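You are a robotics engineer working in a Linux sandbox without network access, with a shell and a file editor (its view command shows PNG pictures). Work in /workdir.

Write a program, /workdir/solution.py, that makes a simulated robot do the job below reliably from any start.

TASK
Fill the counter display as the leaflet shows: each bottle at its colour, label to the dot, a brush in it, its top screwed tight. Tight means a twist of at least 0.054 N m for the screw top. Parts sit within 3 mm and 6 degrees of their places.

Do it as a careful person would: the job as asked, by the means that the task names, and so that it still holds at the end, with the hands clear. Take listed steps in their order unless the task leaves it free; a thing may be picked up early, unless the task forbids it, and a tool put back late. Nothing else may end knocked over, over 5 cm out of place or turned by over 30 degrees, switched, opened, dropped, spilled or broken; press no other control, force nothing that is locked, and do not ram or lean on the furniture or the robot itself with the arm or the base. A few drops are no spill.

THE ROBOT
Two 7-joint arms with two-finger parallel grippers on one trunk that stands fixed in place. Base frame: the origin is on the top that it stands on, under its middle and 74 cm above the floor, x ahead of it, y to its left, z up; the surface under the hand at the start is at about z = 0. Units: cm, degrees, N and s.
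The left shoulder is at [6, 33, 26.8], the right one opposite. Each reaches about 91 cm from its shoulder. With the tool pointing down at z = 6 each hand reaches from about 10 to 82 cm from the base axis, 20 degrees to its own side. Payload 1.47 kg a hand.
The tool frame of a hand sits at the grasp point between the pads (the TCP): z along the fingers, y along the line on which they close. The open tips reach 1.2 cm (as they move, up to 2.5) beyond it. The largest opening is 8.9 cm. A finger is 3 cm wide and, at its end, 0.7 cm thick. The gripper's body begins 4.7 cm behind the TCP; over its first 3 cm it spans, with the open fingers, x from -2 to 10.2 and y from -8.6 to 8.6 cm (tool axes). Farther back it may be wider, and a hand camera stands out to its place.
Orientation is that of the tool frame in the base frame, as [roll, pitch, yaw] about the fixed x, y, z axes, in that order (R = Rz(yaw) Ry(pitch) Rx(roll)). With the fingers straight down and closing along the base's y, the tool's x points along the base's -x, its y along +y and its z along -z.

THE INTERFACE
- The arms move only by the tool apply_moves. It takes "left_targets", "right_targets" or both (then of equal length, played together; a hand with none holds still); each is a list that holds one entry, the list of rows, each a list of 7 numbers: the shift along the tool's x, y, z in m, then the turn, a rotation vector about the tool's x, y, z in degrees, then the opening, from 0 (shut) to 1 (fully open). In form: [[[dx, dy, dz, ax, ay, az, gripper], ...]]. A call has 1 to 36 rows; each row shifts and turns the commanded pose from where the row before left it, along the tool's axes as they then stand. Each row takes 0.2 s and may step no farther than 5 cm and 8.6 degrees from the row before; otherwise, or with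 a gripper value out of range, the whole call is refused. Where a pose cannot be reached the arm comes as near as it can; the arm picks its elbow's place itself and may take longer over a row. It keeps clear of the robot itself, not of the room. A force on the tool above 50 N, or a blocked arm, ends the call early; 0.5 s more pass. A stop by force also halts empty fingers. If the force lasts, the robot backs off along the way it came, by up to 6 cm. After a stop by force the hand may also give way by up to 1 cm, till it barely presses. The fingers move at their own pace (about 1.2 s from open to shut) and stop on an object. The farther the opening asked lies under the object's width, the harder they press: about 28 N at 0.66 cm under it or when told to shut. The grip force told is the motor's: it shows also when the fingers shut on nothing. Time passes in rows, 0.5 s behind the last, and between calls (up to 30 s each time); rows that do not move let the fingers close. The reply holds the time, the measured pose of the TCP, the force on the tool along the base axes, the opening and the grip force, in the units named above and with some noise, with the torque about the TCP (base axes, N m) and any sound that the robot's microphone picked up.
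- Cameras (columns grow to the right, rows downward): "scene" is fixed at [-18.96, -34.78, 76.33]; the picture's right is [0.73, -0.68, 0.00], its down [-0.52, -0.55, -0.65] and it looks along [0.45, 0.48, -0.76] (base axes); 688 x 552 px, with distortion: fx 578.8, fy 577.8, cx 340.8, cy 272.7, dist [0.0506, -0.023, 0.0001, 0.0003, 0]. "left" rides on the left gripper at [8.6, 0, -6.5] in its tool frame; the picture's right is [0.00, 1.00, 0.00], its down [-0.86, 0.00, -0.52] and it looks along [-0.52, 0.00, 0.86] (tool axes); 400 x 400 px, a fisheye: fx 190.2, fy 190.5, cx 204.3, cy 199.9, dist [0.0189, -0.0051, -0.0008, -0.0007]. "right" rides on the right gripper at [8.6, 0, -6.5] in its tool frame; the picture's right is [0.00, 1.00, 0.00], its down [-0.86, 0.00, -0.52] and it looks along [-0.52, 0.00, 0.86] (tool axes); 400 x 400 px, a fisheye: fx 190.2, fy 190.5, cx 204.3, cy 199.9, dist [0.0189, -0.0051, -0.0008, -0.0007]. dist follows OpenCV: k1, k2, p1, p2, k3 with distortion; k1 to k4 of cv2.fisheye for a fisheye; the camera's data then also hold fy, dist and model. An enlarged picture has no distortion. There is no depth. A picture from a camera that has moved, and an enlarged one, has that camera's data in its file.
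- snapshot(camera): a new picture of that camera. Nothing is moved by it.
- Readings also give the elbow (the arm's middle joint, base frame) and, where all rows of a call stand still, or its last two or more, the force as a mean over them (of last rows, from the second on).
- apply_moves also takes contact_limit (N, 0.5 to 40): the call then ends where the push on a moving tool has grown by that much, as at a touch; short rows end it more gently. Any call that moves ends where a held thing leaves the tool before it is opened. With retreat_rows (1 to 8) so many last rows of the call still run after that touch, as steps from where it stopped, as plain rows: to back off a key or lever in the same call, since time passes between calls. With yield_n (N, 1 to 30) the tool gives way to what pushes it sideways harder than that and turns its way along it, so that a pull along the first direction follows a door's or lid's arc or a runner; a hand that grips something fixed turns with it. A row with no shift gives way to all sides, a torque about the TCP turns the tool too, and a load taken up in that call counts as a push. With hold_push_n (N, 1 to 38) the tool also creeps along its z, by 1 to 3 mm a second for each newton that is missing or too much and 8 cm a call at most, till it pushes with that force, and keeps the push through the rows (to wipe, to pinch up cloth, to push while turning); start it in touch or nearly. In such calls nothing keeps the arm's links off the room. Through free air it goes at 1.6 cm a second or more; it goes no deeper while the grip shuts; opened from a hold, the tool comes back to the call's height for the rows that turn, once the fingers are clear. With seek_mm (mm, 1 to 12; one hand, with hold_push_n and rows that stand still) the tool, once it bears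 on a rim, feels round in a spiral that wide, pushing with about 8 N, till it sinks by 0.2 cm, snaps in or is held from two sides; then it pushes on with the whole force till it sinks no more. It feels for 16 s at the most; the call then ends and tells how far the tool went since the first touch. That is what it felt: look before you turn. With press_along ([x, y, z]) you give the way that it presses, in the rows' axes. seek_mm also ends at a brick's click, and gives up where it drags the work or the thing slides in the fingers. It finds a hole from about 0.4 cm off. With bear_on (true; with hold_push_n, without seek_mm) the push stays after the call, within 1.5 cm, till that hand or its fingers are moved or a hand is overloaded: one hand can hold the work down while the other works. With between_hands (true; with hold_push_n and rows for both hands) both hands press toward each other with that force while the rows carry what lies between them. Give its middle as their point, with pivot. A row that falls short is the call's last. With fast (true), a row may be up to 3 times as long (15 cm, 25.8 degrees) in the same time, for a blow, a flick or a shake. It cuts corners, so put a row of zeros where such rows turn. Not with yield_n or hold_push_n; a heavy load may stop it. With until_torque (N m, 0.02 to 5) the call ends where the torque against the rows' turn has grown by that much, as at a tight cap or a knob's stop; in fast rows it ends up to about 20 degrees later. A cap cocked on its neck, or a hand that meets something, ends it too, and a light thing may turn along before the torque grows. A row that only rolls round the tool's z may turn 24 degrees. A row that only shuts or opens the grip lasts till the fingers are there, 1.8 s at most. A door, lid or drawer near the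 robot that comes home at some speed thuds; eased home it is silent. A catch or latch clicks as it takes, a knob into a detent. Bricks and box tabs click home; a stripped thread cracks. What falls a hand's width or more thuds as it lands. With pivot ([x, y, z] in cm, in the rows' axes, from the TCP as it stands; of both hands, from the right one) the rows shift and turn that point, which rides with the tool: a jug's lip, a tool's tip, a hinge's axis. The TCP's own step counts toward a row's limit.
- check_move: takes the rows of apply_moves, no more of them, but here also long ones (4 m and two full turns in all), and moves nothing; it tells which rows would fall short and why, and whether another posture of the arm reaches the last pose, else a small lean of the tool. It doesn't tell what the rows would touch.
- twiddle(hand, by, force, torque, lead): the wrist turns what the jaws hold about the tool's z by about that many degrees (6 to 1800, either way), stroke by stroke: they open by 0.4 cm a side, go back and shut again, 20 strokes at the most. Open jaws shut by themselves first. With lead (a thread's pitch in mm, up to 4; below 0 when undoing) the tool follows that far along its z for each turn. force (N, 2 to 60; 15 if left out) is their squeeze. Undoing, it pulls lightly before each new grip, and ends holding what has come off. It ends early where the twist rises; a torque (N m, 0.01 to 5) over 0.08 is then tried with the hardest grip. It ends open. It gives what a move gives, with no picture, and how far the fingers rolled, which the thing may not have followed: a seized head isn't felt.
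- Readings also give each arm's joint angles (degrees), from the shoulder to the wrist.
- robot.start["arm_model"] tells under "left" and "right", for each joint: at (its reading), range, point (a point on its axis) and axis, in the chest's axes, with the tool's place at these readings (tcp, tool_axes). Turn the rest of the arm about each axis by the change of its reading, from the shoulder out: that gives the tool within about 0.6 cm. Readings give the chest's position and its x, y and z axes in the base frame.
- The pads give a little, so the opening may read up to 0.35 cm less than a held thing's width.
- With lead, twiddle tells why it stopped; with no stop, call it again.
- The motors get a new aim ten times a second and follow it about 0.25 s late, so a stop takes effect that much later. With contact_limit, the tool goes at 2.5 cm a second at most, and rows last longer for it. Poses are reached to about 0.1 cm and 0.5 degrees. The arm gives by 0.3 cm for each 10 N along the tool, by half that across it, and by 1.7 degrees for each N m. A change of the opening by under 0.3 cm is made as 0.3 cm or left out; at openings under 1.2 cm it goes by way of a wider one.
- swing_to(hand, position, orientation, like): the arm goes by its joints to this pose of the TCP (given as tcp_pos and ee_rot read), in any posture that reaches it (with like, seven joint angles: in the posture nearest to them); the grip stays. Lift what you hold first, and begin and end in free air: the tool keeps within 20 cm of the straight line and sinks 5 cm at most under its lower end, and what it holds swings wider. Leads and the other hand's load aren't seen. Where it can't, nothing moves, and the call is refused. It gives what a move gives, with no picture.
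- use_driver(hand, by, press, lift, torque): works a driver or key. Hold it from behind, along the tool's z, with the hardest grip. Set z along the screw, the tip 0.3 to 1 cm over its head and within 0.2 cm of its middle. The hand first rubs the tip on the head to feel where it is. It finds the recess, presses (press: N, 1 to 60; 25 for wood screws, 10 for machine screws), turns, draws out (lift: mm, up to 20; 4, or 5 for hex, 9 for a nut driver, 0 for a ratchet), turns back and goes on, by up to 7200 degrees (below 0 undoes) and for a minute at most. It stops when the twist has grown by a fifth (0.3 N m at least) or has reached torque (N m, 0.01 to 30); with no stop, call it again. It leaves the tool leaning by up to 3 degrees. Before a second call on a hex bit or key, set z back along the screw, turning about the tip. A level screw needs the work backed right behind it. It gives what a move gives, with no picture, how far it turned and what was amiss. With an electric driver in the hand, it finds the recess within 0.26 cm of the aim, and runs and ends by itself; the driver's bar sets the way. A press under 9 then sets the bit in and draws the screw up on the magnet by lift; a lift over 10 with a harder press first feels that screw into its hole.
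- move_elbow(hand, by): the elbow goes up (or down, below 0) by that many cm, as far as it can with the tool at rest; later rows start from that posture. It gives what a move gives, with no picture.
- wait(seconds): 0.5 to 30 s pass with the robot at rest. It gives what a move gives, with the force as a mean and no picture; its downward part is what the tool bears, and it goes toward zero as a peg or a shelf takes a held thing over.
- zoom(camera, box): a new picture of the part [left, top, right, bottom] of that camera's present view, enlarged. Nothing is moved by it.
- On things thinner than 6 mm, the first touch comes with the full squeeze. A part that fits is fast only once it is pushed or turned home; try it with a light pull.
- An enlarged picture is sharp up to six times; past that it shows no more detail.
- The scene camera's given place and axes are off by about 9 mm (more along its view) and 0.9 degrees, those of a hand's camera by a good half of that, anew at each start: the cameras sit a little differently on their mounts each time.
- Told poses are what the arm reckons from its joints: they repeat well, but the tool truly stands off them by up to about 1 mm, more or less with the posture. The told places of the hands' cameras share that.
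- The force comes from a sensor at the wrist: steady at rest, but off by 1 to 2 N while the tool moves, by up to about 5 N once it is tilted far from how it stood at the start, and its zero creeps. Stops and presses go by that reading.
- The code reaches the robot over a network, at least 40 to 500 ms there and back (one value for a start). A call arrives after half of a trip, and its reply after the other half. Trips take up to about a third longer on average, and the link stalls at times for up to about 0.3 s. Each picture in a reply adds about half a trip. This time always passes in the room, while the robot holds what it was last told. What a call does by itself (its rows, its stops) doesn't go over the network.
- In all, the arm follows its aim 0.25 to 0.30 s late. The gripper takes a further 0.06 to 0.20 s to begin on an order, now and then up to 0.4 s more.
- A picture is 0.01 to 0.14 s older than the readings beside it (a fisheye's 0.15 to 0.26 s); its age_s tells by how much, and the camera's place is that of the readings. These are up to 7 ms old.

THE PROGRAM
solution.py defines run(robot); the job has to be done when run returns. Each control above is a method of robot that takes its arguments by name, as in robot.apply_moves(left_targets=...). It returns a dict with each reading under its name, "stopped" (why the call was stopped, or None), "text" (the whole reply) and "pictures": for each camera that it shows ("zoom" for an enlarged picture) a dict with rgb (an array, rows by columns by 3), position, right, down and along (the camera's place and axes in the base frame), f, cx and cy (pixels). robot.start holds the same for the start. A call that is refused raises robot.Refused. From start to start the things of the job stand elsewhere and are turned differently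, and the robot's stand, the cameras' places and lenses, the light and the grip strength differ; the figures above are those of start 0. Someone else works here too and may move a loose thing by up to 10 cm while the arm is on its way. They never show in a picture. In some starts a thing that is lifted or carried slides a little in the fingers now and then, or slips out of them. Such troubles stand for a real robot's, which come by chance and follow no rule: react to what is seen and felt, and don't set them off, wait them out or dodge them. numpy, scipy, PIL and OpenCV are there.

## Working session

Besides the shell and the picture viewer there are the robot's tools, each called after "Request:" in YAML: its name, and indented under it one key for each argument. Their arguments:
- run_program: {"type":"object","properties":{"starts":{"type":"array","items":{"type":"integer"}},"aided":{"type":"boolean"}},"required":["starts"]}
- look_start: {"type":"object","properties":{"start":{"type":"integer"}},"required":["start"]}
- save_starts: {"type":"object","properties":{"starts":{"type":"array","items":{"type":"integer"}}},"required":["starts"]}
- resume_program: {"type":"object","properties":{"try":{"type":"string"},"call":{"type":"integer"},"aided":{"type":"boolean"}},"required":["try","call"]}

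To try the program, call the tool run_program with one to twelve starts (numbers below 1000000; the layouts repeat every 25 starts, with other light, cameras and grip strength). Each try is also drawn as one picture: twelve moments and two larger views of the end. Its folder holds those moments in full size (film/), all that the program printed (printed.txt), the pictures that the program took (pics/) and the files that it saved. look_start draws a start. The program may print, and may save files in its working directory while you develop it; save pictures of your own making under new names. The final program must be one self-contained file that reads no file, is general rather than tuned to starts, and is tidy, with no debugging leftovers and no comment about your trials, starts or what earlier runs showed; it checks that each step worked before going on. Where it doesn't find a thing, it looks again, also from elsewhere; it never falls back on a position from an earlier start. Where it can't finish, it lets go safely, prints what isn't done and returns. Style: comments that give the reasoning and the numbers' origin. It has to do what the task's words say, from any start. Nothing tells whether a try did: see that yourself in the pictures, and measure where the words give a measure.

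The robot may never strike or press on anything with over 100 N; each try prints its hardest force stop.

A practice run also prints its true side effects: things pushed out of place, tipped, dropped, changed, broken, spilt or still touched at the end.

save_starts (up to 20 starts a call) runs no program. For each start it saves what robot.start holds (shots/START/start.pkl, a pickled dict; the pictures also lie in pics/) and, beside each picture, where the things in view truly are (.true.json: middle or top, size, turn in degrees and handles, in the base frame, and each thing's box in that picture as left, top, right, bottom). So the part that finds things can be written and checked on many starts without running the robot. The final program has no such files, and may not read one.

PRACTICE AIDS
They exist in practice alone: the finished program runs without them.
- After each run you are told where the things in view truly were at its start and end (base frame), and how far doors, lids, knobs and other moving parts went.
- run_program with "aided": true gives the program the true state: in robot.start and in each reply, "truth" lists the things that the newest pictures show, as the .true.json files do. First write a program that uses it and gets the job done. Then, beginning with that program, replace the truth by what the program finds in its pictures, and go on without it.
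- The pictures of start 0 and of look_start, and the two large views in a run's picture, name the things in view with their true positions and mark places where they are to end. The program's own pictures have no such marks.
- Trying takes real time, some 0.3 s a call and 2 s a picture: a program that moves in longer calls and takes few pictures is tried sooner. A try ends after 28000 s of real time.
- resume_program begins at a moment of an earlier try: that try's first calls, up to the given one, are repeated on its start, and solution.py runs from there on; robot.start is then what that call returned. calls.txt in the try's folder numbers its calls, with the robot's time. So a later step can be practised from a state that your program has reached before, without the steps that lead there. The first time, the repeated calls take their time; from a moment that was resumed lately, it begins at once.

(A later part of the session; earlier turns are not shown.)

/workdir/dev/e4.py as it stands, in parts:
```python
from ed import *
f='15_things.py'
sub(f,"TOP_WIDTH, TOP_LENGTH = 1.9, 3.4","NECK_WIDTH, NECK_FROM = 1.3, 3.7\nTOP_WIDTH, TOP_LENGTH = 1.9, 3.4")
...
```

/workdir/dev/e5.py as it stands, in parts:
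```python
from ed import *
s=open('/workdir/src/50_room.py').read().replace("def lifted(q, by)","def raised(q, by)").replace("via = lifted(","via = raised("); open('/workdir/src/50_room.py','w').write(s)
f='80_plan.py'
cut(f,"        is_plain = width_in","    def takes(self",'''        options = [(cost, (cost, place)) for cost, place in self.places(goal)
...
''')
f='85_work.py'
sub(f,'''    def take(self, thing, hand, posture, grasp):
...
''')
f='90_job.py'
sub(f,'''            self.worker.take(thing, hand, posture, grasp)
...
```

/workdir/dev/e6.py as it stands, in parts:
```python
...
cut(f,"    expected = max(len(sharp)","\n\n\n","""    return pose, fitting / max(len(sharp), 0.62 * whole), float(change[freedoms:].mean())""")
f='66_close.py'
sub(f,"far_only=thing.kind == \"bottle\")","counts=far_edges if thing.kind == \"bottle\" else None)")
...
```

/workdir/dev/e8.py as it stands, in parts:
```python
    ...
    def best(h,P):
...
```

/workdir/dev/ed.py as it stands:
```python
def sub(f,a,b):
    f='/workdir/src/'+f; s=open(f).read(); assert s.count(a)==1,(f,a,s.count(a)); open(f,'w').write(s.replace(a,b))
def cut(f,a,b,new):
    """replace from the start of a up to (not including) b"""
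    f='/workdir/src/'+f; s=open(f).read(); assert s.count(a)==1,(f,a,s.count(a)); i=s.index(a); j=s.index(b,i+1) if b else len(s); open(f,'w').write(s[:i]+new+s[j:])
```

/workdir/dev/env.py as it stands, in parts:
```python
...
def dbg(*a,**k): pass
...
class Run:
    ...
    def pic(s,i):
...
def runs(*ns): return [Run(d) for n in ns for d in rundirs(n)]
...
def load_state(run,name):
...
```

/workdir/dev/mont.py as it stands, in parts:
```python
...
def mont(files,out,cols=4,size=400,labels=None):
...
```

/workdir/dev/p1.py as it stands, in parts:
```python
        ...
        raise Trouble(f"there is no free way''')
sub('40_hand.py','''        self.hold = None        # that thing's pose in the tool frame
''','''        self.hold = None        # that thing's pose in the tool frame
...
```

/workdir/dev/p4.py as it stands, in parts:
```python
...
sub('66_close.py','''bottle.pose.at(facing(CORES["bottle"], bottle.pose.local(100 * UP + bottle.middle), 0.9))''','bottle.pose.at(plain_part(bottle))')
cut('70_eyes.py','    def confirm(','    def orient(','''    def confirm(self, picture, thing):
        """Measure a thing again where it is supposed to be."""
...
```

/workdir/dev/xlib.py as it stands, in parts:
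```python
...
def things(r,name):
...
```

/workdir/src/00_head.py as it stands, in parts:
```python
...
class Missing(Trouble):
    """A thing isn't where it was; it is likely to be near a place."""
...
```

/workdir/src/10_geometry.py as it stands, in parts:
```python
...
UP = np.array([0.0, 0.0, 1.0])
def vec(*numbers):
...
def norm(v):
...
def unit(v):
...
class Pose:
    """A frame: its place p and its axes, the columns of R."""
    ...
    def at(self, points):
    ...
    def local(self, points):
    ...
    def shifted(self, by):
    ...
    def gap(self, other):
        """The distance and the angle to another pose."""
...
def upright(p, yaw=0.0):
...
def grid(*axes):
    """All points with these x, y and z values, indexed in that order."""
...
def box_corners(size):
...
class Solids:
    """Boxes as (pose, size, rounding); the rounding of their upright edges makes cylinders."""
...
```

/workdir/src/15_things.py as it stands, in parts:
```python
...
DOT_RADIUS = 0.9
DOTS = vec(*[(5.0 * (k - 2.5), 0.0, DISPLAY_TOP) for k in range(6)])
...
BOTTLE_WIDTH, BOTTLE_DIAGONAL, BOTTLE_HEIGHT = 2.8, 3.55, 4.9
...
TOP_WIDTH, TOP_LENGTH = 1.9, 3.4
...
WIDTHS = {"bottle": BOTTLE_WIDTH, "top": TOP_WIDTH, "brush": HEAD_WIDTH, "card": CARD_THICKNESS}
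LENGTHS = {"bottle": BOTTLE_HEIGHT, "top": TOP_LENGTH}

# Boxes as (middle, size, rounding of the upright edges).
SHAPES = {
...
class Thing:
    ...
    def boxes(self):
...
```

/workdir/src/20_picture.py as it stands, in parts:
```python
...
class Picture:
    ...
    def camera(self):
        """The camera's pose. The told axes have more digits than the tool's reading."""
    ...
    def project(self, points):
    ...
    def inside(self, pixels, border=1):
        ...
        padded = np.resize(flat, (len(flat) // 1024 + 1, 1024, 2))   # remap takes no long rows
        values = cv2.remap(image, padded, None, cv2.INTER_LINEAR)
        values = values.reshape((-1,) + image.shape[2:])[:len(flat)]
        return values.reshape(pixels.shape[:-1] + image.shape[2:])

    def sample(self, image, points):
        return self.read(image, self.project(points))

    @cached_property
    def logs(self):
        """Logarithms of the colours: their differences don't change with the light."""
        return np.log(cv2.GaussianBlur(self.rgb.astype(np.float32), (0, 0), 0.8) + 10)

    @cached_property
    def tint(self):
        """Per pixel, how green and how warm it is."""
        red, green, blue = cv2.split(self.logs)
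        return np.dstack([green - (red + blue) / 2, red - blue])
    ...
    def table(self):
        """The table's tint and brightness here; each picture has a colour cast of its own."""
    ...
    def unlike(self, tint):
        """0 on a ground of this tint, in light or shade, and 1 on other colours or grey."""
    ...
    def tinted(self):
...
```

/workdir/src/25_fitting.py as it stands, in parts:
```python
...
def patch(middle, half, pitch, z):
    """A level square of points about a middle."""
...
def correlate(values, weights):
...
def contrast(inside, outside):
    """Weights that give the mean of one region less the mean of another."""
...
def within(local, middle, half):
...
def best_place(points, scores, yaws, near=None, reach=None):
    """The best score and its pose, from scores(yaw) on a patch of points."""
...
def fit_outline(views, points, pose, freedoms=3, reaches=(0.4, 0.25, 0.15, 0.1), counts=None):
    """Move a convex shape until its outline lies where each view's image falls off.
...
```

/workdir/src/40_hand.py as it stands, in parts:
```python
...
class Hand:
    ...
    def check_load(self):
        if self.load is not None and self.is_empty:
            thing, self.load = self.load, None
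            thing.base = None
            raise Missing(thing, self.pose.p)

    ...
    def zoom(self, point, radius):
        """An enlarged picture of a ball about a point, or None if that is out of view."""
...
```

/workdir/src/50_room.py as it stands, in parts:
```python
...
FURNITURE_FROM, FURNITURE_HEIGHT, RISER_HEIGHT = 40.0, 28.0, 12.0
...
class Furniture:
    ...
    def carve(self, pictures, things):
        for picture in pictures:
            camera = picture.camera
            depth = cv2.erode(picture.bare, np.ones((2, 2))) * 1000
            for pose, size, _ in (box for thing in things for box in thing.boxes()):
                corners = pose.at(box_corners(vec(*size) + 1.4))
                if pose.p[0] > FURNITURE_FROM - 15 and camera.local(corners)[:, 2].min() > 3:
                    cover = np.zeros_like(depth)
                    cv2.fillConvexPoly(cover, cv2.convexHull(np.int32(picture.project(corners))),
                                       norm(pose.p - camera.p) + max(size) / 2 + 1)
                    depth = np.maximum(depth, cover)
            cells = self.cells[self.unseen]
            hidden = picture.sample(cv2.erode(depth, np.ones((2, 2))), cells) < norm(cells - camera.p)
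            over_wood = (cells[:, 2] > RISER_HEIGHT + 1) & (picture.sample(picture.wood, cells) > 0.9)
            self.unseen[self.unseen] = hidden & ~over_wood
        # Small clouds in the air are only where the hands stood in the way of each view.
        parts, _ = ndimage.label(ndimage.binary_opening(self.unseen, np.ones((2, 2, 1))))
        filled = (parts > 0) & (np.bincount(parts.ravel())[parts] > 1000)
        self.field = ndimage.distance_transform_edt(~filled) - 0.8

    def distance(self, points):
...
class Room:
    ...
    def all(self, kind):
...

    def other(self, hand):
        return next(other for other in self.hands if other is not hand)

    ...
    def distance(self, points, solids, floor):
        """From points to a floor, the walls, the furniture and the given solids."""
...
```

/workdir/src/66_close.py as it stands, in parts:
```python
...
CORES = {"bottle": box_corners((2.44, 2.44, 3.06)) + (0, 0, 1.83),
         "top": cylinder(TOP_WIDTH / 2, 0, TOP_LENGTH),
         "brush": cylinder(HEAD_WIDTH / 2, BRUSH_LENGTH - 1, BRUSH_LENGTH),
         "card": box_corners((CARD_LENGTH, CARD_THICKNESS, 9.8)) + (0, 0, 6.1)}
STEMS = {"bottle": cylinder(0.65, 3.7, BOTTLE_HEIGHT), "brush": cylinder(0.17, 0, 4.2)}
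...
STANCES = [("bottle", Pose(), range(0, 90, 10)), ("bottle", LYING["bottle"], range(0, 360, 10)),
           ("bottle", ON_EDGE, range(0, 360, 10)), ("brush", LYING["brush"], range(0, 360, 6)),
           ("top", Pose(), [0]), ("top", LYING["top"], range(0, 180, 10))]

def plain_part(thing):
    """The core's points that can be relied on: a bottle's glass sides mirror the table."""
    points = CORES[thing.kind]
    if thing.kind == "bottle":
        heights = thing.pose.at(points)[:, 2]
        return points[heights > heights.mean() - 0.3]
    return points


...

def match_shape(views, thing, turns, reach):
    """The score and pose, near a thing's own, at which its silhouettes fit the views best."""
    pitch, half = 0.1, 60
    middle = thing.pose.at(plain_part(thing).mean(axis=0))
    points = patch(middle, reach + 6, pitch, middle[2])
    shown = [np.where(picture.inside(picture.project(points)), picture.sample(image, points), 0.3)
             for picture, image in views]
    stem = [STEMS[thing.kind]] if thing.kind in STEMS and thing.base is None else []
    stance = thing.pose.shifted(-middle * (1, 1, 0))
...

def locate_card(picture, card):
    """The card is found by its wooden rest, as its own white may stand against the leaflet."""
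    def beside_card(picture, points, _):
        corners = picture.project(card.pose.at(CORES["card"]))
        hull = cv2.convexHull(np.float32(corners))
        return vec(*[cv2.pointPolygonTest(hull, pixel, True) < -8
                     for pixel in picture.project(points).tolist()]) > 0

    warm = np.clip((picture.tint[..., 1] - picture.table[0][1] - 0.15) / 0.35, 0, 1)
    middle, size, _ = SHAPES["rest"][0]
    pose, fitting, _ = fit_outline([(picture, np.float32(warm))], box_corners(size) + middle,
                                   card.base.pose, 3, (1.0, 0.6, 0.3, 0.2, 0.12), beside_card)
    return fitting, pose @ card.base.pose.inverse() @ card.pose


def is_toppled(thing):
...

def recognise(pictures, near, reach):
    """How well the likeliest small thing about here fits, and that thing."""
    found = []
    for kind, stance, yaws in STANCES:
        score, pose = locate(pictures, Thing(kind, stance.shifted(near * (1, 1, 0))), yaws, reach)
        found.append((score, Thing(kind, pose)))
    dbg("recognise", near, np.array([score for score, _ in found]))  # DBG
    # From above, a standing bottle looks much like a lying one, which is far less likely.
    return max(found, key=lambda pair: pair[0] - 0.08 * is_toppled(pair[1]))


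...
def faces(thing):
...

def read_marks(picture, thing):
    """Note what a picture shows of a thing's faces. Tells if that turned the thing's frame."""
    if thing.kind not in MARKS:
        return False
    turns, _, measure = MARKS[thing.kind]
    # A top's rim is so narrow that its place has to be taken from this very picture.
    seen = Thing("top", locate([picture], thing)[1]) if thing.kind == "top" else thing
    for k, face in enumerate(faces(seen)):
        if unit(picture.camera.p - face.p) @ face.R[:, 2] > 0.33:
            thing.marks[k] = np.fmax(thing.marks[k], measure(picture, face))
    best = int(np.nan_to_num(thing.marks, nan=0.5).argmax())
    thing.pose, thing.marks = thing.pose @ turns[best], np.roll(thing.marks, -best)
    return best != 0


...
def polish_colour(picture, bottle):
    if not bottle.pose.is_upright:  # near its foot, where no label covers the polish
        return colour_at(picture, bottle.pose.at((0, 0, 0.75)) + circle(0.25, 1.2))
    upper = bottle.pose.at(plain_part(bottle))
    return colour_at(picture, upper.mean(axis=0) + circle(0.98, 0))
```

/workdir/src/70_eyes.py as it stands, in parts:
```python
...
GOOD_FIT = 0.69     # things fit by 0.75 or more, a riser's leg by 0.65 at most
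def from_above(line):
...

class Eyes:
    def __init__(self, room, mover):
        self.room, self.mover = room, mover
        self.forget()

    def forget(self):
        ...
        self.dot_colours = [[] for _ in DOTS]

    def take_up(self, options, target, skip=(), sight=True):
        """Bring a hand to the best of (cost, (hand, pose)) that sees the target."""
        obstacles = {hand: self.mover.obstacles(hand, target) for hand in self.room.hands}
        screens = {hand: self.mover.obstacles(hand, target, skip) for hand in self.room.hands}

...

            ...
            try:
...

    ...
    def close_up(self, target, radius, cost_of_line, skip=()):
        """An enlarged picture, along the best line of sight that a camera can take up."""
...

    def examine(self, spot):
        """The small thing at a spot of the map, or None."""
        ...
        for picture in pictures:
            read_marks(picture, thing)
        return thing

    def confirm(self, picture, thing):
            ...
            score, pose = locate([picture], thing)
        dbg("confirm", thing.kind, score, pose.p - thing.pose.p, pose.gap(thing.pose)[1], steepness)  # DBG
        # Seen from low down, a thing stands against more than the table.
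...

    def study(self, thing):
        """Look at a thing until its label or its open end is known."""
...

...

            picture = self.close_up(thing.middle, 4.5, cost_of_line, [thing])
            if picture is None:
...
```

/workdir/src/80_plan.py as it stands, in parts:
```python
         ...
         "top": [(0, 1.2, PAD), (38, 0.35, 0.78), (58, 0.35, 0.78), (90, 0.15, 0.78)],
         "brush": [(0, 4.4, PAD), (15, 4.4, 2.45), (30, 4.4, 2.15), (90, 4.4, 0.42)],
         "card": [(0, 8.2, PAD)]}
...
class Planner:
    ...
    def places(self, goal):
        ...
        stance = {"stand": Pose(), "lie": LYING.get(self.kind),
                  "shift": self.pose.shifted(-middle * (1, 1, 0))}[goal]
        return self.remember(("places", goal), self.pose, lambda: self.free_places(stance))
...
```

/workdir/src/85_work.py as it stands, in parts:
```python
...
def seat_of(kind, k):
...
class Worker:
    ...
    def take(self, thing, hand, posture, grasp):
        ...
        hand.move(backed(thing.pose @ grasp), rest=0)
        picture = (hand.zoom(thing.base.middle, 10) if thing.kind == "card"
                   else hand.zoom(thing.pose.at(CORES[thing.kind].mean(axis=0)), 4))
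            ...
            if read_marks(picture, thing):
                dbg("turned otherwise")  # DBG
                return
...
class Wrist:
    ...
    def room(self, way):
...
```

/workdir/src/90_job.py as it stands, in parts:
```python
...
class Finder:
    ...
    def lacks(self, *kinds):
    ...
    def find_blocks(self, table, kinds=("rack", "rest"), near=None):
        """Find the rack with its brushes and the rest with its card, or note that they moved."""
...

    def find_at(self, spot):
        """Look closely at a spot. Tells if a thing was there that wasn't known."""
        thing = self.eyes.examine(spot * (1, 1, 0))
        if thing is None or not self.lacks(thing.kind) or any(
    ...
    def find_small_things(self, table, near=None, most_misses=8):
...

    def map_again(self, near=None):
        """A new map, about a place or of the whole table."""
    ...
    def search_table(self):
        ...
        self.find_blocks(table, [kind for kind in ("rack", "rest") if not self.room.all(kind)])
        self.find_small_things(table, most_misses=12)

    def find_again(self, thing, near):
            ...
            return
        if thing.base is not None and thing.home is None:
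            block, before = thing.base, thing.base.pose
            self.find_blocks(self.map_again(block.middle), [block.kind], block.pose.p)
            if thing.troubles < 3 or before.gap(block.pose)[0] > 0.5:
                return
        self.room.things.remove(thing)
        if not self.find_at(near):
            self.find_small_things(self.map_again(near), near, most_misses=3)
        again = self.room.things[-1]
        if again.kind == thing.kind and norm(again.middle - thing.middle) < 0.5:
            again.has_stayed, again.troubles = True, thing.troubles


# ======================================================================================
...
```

View /workdir/view/a.png

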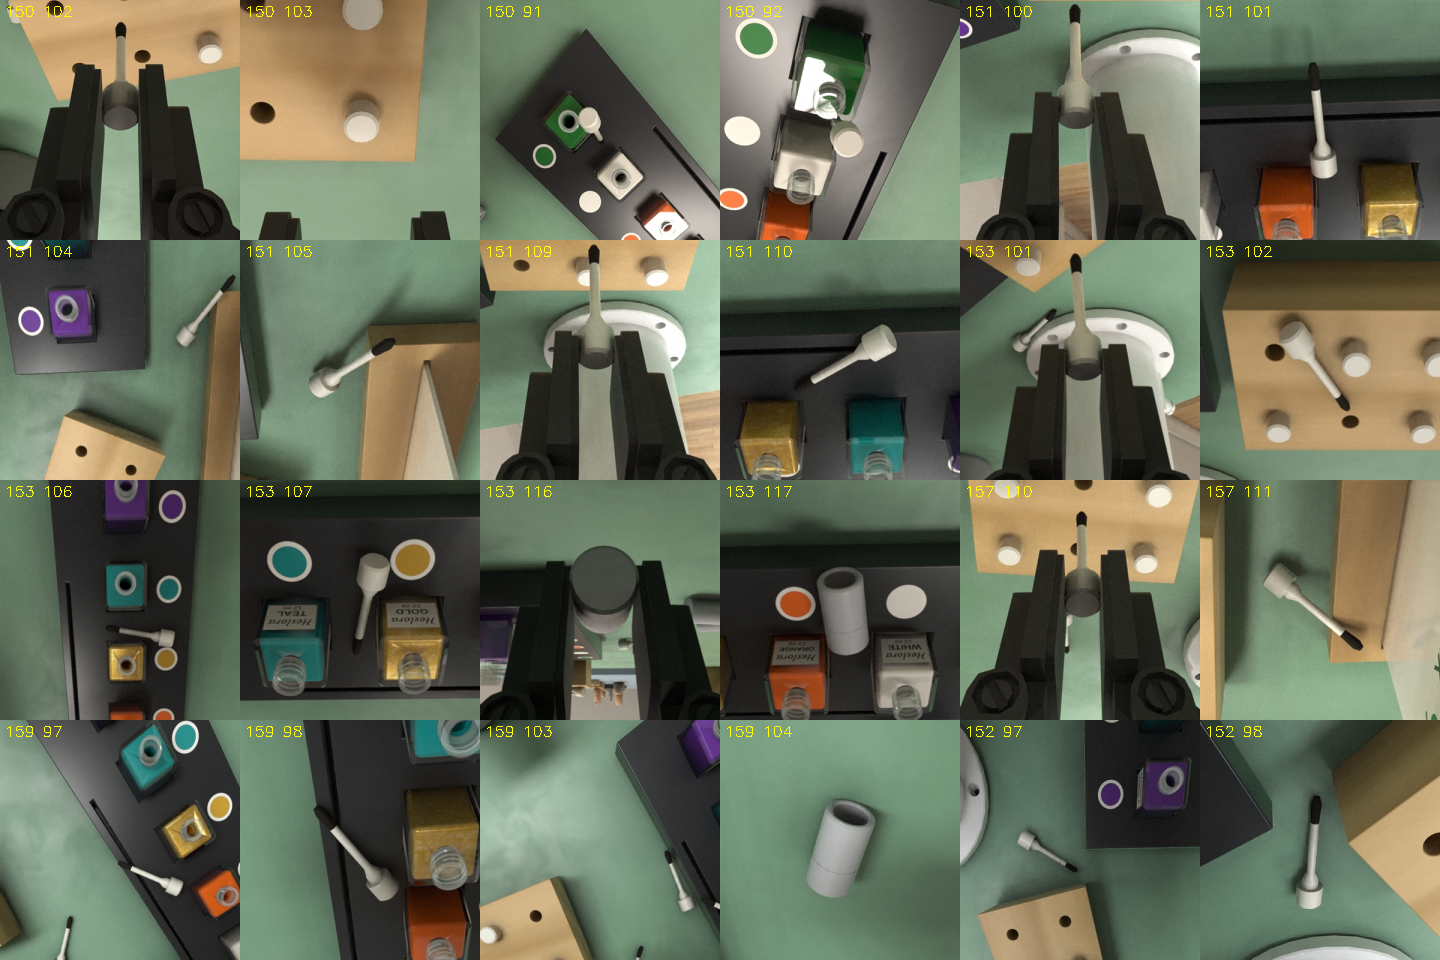

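```bash
cd /workdir/dev; python3 - <<'E'
from ed import *
sub('15_things.py','''LENGTHS = {"bottle": BOTTLE_HEIGHT, "top": TOP_LENGTH}
''','''LENGTHS = {"bottle": BOTTLE_HEIGHT, "top": TOP_LENGTH}
BLOCKS = ("display", "rack", "rest")
''')
sub('20_picture.py','''    @cached_property
    def logs(self):''','''    def cover(self, pose, size):
        """The pixels that a box covers, as far as it lies before the camera."""
        points = pose.at(grid(*[np.linspace(-0.5, 0.5, 7)] * 3).reshape(-1, 3) * size)
        points = points[self.camera.local(points)[:, 2] > 3]
        mask = np.zeros(self.rgb.shape[:2], np.uint8)
        if len(points):
            cv2.fillConvexPoly(mask, cv2.convexHull(np.int32(self.project(points))), 1)
        return mask > 0

    @cached_property
    def logs(self):''')
sub('66_close.py','''def plain_part(thing):
    """The core's points that can be relied on: a bottle's glass sides mirror the table."""
    points = CORES[thing.kind]
    if thing.kind == "bottle":
        heights = thing.pose.at(points)[:, 2]
        return points[heights > heights.mean() - 0.3]
    return points
''','''class View:
    """An enlarged picture, with what is known of the room taken out of it."""

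    def __init__(self, picture, things):
        self.picture = picture
        self.foreign = picture.tinted.copy()    # 1 on what is neither the table nor a block
        known = np.zeros(self.foreign.shape, bool)
        for thing in things:
            for pose, size, _ in thing.boxes():
                if thing.kind in BLOCKS:
                    self.take_out(pose, vec(*size), thing.kind != "display")
                else:
                    known |= picture.cover(pose, size)
            for dot in DOTS if thing.kind == "display" else ():
                known |= picture.cover(thing.pose @ Pose(dot), vec(2, 2, 0) * DOT_RADIUS)
        self.unknown = np.where(known, np.float32(0.3), self.foreign)

    def take_out(self, pose, size, is_wooden):
        """Each face has a light of its own. The rack's holes and the display are dark."""
        picture, eye = self.picture, pose.local(self.picture.camera.p)
        bright = picture.logs.max(axis=2)
        for axis in np.eye(3)[np.abs(eye) > size / 2]:
            face = pose @ Pose(np.sign(eye) * axis * size / 2)
            inner, outer = (picture.cover(face, size * (1 - axis) + more) for more in (0, 1))
            if inner.any():
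                excess = bright - np.median(bright[inner])
                other = (picture.unlike(np.median(picture.tint[inner], axis=0)) * (excess > -0.7)
                         if is_wooden else np.clip(2 * excess - 0.8, 0, 1))
                self.foreign[outer] = np.minimum(self.foreign, other)[outer]


def upper_face(thing):
    heights = thing.pose.at(CORES[thing.kind])[:, 2]
    return CORES[thing.kind][heights > heights.mean() - 0.3]
''')
cut('66_close.py','def match_shape(','def locate_card(','''def match_shape(views, thing, part, turns, reach):
    """The score and pose, near a thing's own, at which a part of it fits the views best."""
    pitch, half = 0.1, 60
    middle = thing.pose.at(part.mean(axis=0))
    points = patch(middle, reach + 6, pitch, middle[2])
    shown = [np.where(view.picture.inside(view.picture.project(points)),
                      view.picture.sample(view.unknown, points), 0.3) for view in views]
    stem = [STEMS[thing.kind]] if thing.kind in STEMS and thing.base is None else []
    stance = thing.pose.shifted(-middle * (1, 1, 0))

    def shadow(parts, pose, eye):
        mask = np.zeros((2 * half + 1,) * 2, np.float32)
        for corners in parts:
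            rays = pose.at(corners) - eye
            on_plane = eye + rays * (middle[2] - eye[2]) / rays[:, 2:]
            cells = (on_plane - middle)[:, 1::-1] / pitch + half
            cv2.fillConvexPoly(mask, cv2.convexHull(np.int32(cells * 8)), 1, shift=3)
        return mask

    def scores(yaw):
        pose, total = upright(middle * (1, 1, 0), yaw) @ stance, 0.0
        for view, image in zip(views, shown):
            plain = shadow([part] + stem, pose, view.picture.camera.p)
            whole = shadow([CORES[thing.kind]] + stem, pose, view.picture.camera.p)
            rim = cv2.dilate(whole, np.ones((3, 3)), iterations=4) - whole
            total = total + correlate(image, contrast(plain + whole, rim)) / len(views)
        return total

    score, place = best_place(points, scores, turns, middle, reach)
    return score, place @ stance


def locate(views, thing, turns=(-10, 0, 10), reach=1.0):
    """How well a small thing fits near its supposed pose, from 0 to 1, and its pose there.

    Upright sides mirror the ground: a bottle's always, the others' in some light.
    """
    is_bottle = thing.kind == "bottle"
    is_round = not is_bottle and abs(thing.pose.R[2, 2]) > 0.9
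    found = []
    for part in [CORES[thing.kind]] * (not is_bottle) + [upper_face(thing)] * (is_bottle or is_round):
        score, pose = match_shape(views, thing, part, [0] if is_round else turns, reach)
        pose, fitting, growth = fit_outline([(view.picture, view.foreign) for view in views], part,
                                            pose, 2 if is_round else 3,
                                            counts=far_edges if is_bottle else None)
        found.append(((score + fitting * (abs(growth) < 0.12)) / 2, pose))
    return max(found, key=lambda pair: pair[0])


''')
cut('66_close.py','def recognise(','    dbg("recognise"','''def recognise(views, near, reach):
    """How well the likeliest small thing about a place on the ground fits, and that thing."""
    found = []
    for kind, stance, yaws in STANCES:
        score, pose = locate(views, Thing(kind, stance.shifted(near)), yaws, reach)
        found.append((score, Thing(kind, pose)))
''')
sub('66_close.py','''def read_marks(picture, thing):
    """Note what a picture shows''','''def read_marks(view, thing):
    """Note what a view shows''')
sub('66_close.py','''    seen = Thing("top", locate([picture], thing)[1]) if thing.kind == "top" else thing
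    for k, face in enumerate(faces(seen)):
        if unit(picture.camera.p - face.p) @ face.R[:, 2] > 0.33:
            thing.marks[k] = np.fmax(thing.marks[k], measure(picture, face))''','''    seen = Thing("top", locate([view], thing)[1]) if thing.kind == "top" else thing
    for k, face in enumerate(faces(seen)):
        if unit(view.picture.camera.p - face.p) @ face.R[:, 2] > 0.33:
            thing.marks[k] = np.fmax(thing.marks[k], measure(view.picture, face))''')
sub('66_close.py','bottle.pose.at(plain_part(bottle))','bottle.pose.at(upper_face(bottle))')
sub('50_room.py','''    def other(self, hand):''','''    def ground(self, point):
        """The place under a point: on the table, or on the top of a block."""
        for block in self.things:
            pose, size, _ = block.boxes()[0]
            if block.kind in BLOCKS and within(pose.local(point), 0, vec(*size[:2]) / 2):
                return vec(point[0], point[1], size[2])
        return point * (1, 1, 0)

    def other(self, hand):''')
cut('70_eyes.py','    def examine(self, spot):','        dbg("confirm"','''    def view(self, picture, thing=None):
        """A picture with all that is known taken out of it, but for one thing."""
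        return picture and View(picture, [other for other in self.room.things if other is not thing])

    def examine(self, spot, reach):
        """The unknown small thing within some reach of a spot, or None."""
        spot = self.room.ground(spot)
        target, radius = spot + UP * 1.7, reach + 3
        views = [self.view(self.close_up(target, radius, from_above))]
        if views[0] is None:
            return None
        score, thing = recognise(views, spot, reach)
        first = unit(views[0].picture.camera.p - spot)
        if score > 0.45 and (score < 0.75 or first[2] < 0.85 or is_toppled(thing)):
            second = self.close_up(target, radius,
                                   lambda line: from_above(line) / 2 + 4 * (line @ first > 0.9))
            views += [self.view(second)] if second else []
            score, thing = recognise(views, spot, reach)
        if score < GOOD_FIT or self.room.ground(thing.middle)[2] != spot[2]:
            return None
        if thing.kind == "bottle":
            thing.colour = polish_colour(views[0].picture, thing)
        for view in views:
            read_marks(view, thing)
        return thing

    def confirm(self, view, thing):
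        """Measure a thing again where it is supposed to be."""
        if view is None:
            raise Missing(thing, thing.middle)
        steepness = unit(view.picture.camera.p - thing.middle)[2]
        if thing.kind == "card":
            score, pose = locate_card(view.picture, thing)
        elif thing.kind == "bottle":
            score, pose = locate([view], thing, [0], 0.2)
        else:
            score, pose = locate([view], thing)
''')
sub('70_eyes.py','''            read_marks(picture, thing)
            dbg("marks"''','''            read_marks(self.view(picture, thing), thing)
            dbg("marks"''')
sub('70_eyes.py','''    def study(self, thing):''','''    def is_in_seat(self, thing):
        """Look from above whether a brush is in its hole, or the card's rest in its place."""
        picture = self.close_up(*sight_of(thing), from_above, [thing])
        thing.has_stayed = False
        try:
            self.confirm(self.view(picture, thing), thing)
        except Missing:
            return False
        return True

    def study(self, thing):''')
sub('70_eyes.py','''class Eyes:''','''def sight_of(thing):
    """The middle and the radius of a picture in which a thing can be measured."""
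    if thing.kind == "card":
        return thing.base.middle, 10
    return thing.pose.at(CORES[thing.kind].mean(axis=0)), 4


class Eyes:''')
cut('85_work.py','''        picture = (hand.zoom(thing.base.middle''','''                dbg("turned otherwise")''','''        view = self.eyes.view(hand.zoom(*sight_of(thing)), thing)
        try:
            self.eyes.confirm(view, thing)
            if read_marks(view, thing):
''')
sub('40_hand.py','''            thing.base = None
''','')
sub('80_plan.py','''self.pose.shifted(-middle * (1, 1, 0))}''','''self.pose.shifted(-self.room.ground(middle))}''')
sub('80_plan.py','''(30, 4.4, 2.15), (90, 4.4, 0.42)],''','''(30, 4.4, 2.15), (90, 4.4, 0.42),
                   (84, 3.0, 0.45), (84, 1.7, 0.45)],''')
sub('90_job.py','''    def find_at(self, spot):
        """Look closely at a spot. Tells if a thing was there that wasn't known."""
        thing = self.eyes.examine(spot * (1, 1, 0))''','''    def find_at(self, spot, reach=2.0):
        """Look closely at a spot. Tells if a thing was there that wasn't known."""
        thing = self.eyes.examine(spot, reach)''')
sub('90_job.py','''    def map_again(self''','''    def find_on_blocks(self, near=None):
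        """What has dropped may lie on the display or the rack, where the map doesn't show it."""
        spots = [block.middle + x * block.pose.R[:, 0]
                 for kind, xs in (("display", (-12, -4, 4, 12)), ("rack", (-2, 2)))
                 for block in self.room.all(kind) for x in xs]
        for spot in spots:
            if self.lacks("bottle", "brush", "top") and (near is None or norm(spot - near) < 25):
                self.find_at(spot, 6.0)

    def map_again(self''')
sub('90_job.py','''        self.find_small_things(table, most_misses=12)
''','''        self.find_small_things(table, most_misses=4)
        self.find_on_blocks()
        self.find_small_things(table, most_misses=12)
''')
cut('90_job.py','''        if thing.base is not None and thing.home is None:
            block, before''','''        again = self.room.things[-1]''','''        if thing.base is not None and thing.home is None:
            block, before = thing.base, thing.base.pose
            thing.has_stayed = self.eyes.is_in_seat(thing)
            if thing.has_stayed:
                return
            self.find_blocks(self.map_again(block.middle), [block.kind], block.pose.p)
            if before.gap(block.pose)[0] > 0.5 or thing.kind == "card":
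                return
        self.room.things.remove(thing)
        if not self.find_at(near, 4.0):
            self.find_small_things(self.map_again(near), near, most_misses=3)
            self.find_on_blocks(near)
''')
sub('50_room.py','''                corners = pose.at(box_corners(vec(*size) + 1.4))
                if pose.p[0] > FURNITURE_FROM - 15 and camera.local(corners)[:, 2].min() > 3:
                    cover = np.zeros_like(depth)
                    cv2.fillConvexPoly(cover, cv2.convexHull(np.int32(picture.project(corners))),
                                       norm(pose.p - camera.p) + max(size) / 2 + 1)
                    depth = np.maximum(depth, cover)
''','''                if pose.p[0] > FURNITURE_FROM - 15:
                    behind = np.float32(norm(pose.p - camera.p) + max(size) / 2 + 1)
                    depth = np.maximum(depth, behind * picture.cover(pose, vec(*size) + 1.4))
''')
E
grep -n "plain_part" ../src/*.py
cat > g3.py <<'E'
from env import *
import env
# recognise dropped things in run 39
ims=[];ls=[]
for R in runs(39):
    job=load_state(R,'seen'); room=job.room; D=room.all('display')[0]
    for i,t in enumerate(room.all('bottle')[:6]): t.pose=D.pose@Pose(seat_of('bottle',i)); t.base=D; t.home=i
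    room.things=[t for t in room.things if t.kind not in('top',)]
    for i,e in enumerate(R.log):
        if e['tag']=='close_up' and e['up']=='_do' and e['args'][1]==5:
            c=e['args'][0]; T=min(e['truth'],key=lambda t:norm(vec(*t['centre'])-c))
            if T['name']=='bottle brush insert' and T['tilt']<5: continue
            views=[View(R.pic(j),room.things) for j in (i-1,i) if R.log[j]['up']=='_do' and R.pic(j).inside(R.pic(j).project(c),30)]
            sc=[]; dbg=lambda *a: None
            env.dbg=lambda *a: sc.append(a[2])
            s,th=recognise(views,room.ground(c),3.0)
            cen=th.pose.at((0,0,{'brush':2.6,'top':1.7,'bottle':2.45}[th.kind]))
            print(R.n,i,len(views),T['name'][-12:],c[2],T['tilt'],'->',th.kind,'%.2f'%s,cen-c,sc[-1])
            if c[2]>1.2 or s<.72:
                v=views[-1]; ims+=[v.picture.rgb[:,:,::-1].copy(),cv2.cvtColor(np.uint8(v.unknown*255),8)]; ls+=['%d %d'%(R.n,i),'%s %.2f'%(th.kind,s)]
mont(ims[:32],'/workdir/view/a.png',8,180,ls)
E
python3 g3.py
```

```text
Traceback (most recent call last):
  File "/workdir/dev/g3.py", line 16, in <module>
    s,th=recognise(views,room.ground(c),3.0)
         ~~~~~~~~~^^^^^^^^^^^^^^^^^^^^^^^^^^
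  File "sol", line 1554, in recognise
  File "sol", line 1522, in locate
TypeError: can't multiply sequence by non-int of type 'numpy.bool'
```

View /workdir/view/a.png

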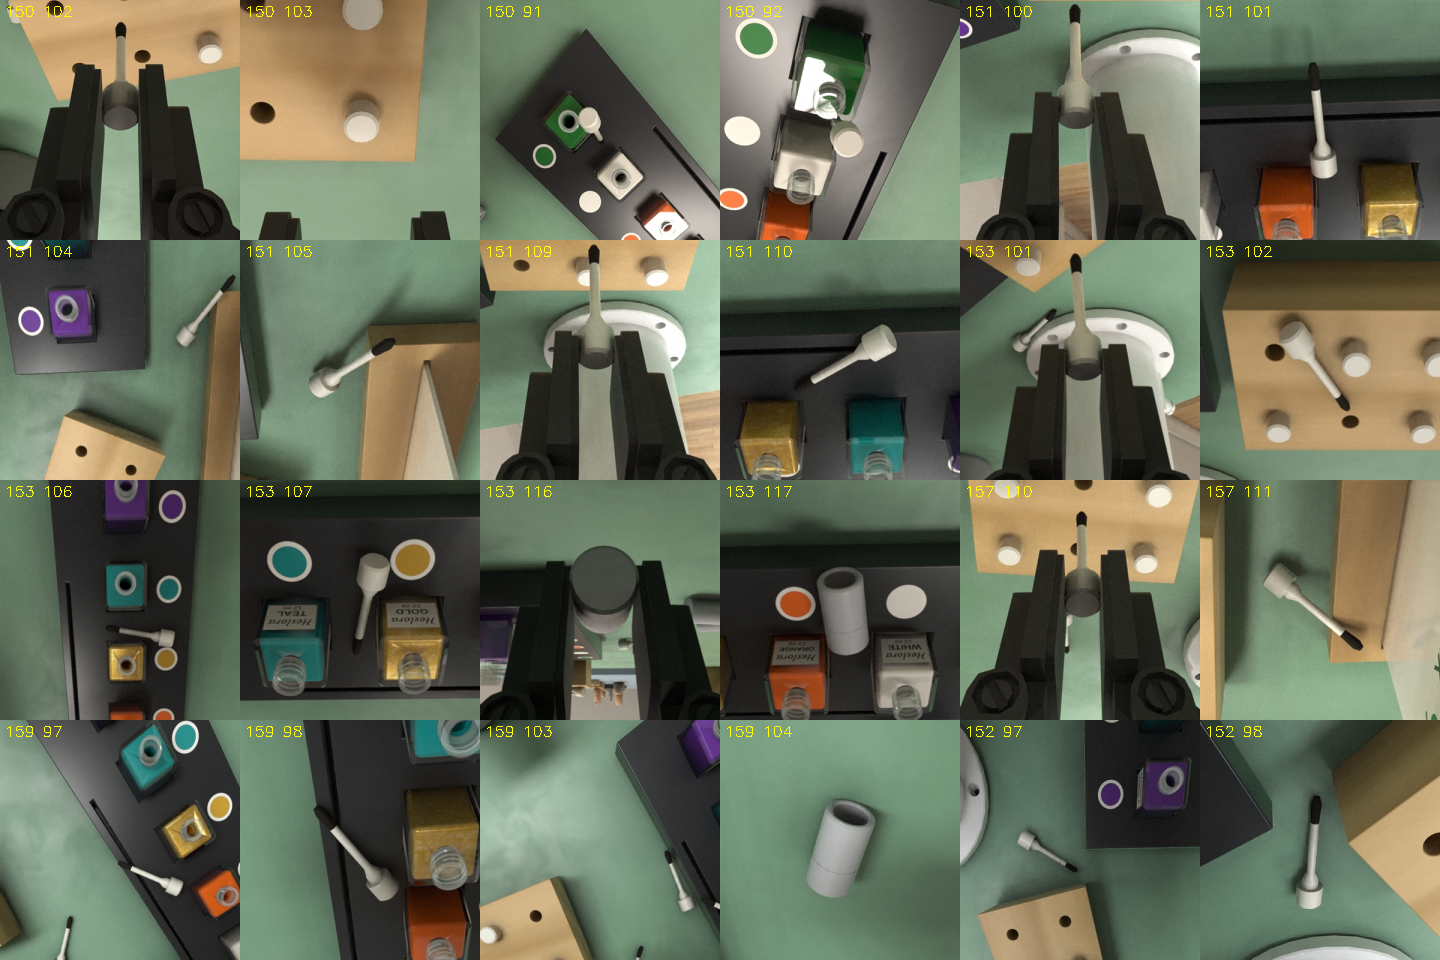

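```bash
cd /workdir/dev; python3 - <<'E'
from ed import *
sub('66_close.py','''    found = []
    for part in [CORES[thing.kind]] * (not is_bottle) + [upper_face(thing)] * (is_bottle or is_round):
''','''    whole, upper, found = CORES[thing.kind], upper_face(thing), []
    for part in [upper] if is_bottle else [whole, upper] if is_round else [whole]:
''')
sub('70_eyes.py','''        obstacles = {hand: self.mover.obstacles(hand, target) for hand in self.room.hands}
''','''        skip = [*skip, *(thing for thing in self.room.things
                         if Solids(thing.boxes()).distance(target) < 1)]
        obstacles = {hand: self.mover.obstacles(hand, target) for hand in self.room.hands}
''')
sub('70_eyes.py','from_above, [thing])','from_above)')
sub('70_eyes.py','cost_of_line, [thing])','cost_of_line)')
E
python3 g3.py
```

```text
150 92 2 brush insert 4.7 20 -> bottle 0.41 [-2.9  -1.64 -0.05] [0.41 0.18 0.13 0.16 0.19 0.15]
150 96 2 brush insert 0.4 84 -> brush 0.68 [-0.13  0.12  0.02] [0.24 0.35 0.18 0.68 0.26 0.24]
150 100 1 brush insert 0.5 84 -> brush 0.70 [ 0.02 -0.01 -0.08] [0.08 0.09 0.07 0.7  0.28 0.18]
150 124 1 screw top 1.7 180 -> top 0.84 [ 0.06 -0.04  0.  ] [0.39 0.39 0.3  0.48 0.84 0.49]
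151 101 1 brush insert 2.5 80 -> brush 0.65 [-0.02 -0.02  0.12] [0.1  0.11 0.1  0.65 0.3  0.25]
151 105 2 brush insert 1.5 113 -> brush 0.57 [ 0.02  0.12 -1.08] [0.19 0.13 0.08 0.57 0.22 0.22]
151 110 1 brush insert 2.6 84 -> brush 0.78 [-0.15 -0.06  0.02] [0.27 0.3  0.1  0.78 0.27 0.25]
151 130 2 screw top 1.7 180 -> top 0.85 [-0.   -0.07  0.  ] [0.39 0.29 0.22 0.37 0.85 0.38]
152 94 1 brush insert 0.5 84 -> brush 0.81 [ 0.04 -0.05 -0.08] [0.18 0.2  0.17 0.81 0.16 0.23]
152 98 2 brush insert 0.4 84 -> brush 0.79 [ 0.01 -0.06  0.02] [0.12 0.18 0.13 0.79 0.22 0.23]
152 101 1 brush insert 0.4 84 -> brush 0.73 [ 0.   -0.07  0.02] [0.21 0.09 0.08 0.73 0.3  0.19]
152 120 1 screw top 0.9 90 -> top 0.88 [ 0.01 -0.07  0.05] [0.58 0.61 0.38 0.4  0.5  0.88]
153 102 1 brush insert 5.4 84 -> brush 0.70 [-0.18  0.05  0.02] [0.08 0.1  0.1  0.7  0.22 0.26]
153 107 2 brush insert 2.6 84 -> brush 0.57 [ 0.01 -0.12  0.02] [0.26 0.27 0.2  0.57 0.27 0.24]
153 117 2 screw top 3.1 90 -> top 0.42 [ 0.3  -0.09  0.8 ] [0.22 0.25 0.29 0.21 0.42 0.31]
157 108 1 brush insert 0.5 84 -> brush 0.77 [-0.07 -0.01 -0.08] [0.08 0.09 0.07 0.77 0.19 0.21]
157 111 1 brush insert 1.6 115 -> brush 0.71 [-0.11 -0.69 -1.18] [0.26 0.1  0.08 0.71 0.28 0.26]
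157 129 1 screw top 0.9 90 -> top 0.90 [-0.03  0.07  0.05] [0.36 0.63 0.36 0.4  0.48 0.9 ]
159 90 2 brush insert 0.4 84 -> brush 0.79 [ 0.02 -0.06  0.02] [0.13 0.2  0.14 0.79 0.2  0.21]
159 98 2 brush insert 2.6 84 -> brush 0.64 [ 0.08 -0.1   0.02] [0.14 0.08 0.06 0.64 0.18 0.19]
159 112 1 screw top 0.9 90 -> top 0.88 [ 0.   -0.08  0.05] [0.37 0.38 0.35 0.36 0.59 0.88]
159 117 2 screw top 0.9 90 -> top 0.86 [-0.02 -0.02  0.05] [0.33 0.36 0.28 0.38 0.54 0.86]
```

View /workdir/view/a.png

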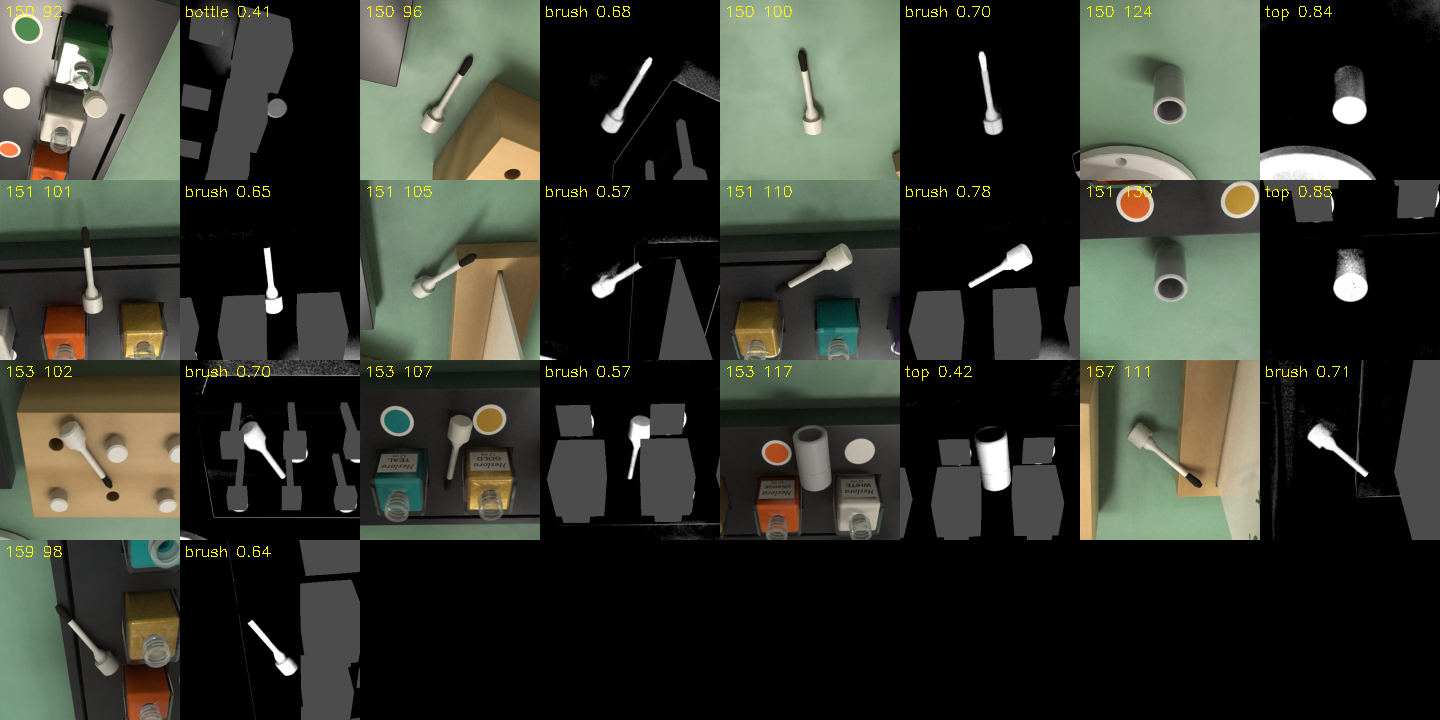

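```bash
cd /workdir; ls; wc -l src/*.py; ls dev
```

```text
dev
pics
runs
shots
solution.py
src
src_bak1
src_bak2
src_bak3
src_bak4
src_bak5
src_bak6
start0
view
    38 src/00_head.py
   150 src/10_geometry.py
    71 src/15_things.py
   130 src/20_picture.py
   109 src/25_fitting.py
   158 src/30_arm.py
   145 src/40_hand.py
   476 src/50_room.py
    74 src/60_display.py
    61 src/65_map.py
   206 src/66_close.py
   254 src/70_eyes.py
   272 src/80_plan.py
   337 src/85_work.py
   273 src/90_job.py
  2754 total
build.py
c1.py
c2.py
c3.py
c4.py
drop0.py
e1.py
e10.py
e11.py
e12.py
e13.py
e14.py
e15.py
e2.py
e3.py
e4.py
e5.py
e6.py
e7.py
e8.py
e9.py
ed.py
env.py
f2.py
f3.py
f4.py
feas.py
few.py
fix13_left.pkl
fix13_right.pkl
full.py
g1.py
g2.py
g3.py
keep.pkl
kin0.py
mont.py
p1.py
p2.py
p3.py
p4.py
pic.py
pics.py
probes.pkl
r1.py
r2.py
s1.py
t1.py
t10.py
t11.py
t12.py
t13.py
t14.py
t15.py
t16.py
t17.py
t18.py
t19.py
t2.py
t20.py
t21.py
t3.py
t4.py
t5.py
t6.py
t7.py
t8.py
t9.py
tr.sh
troubles.sh
u1.py
u2.py
u3.py
u4.py
u5.py
u6.py
u7.py
u8.py
u9.py
v1.py
v2.py
v3.py
v4.py
v5.py
v6.py
v7.py
w1.py
w2.py
w3.py
w4.py
w5.py
w6.py
w7.py
w8.py
wrap.py
x1.py
x2.py
x3.py
x4.py
xlib.py
```

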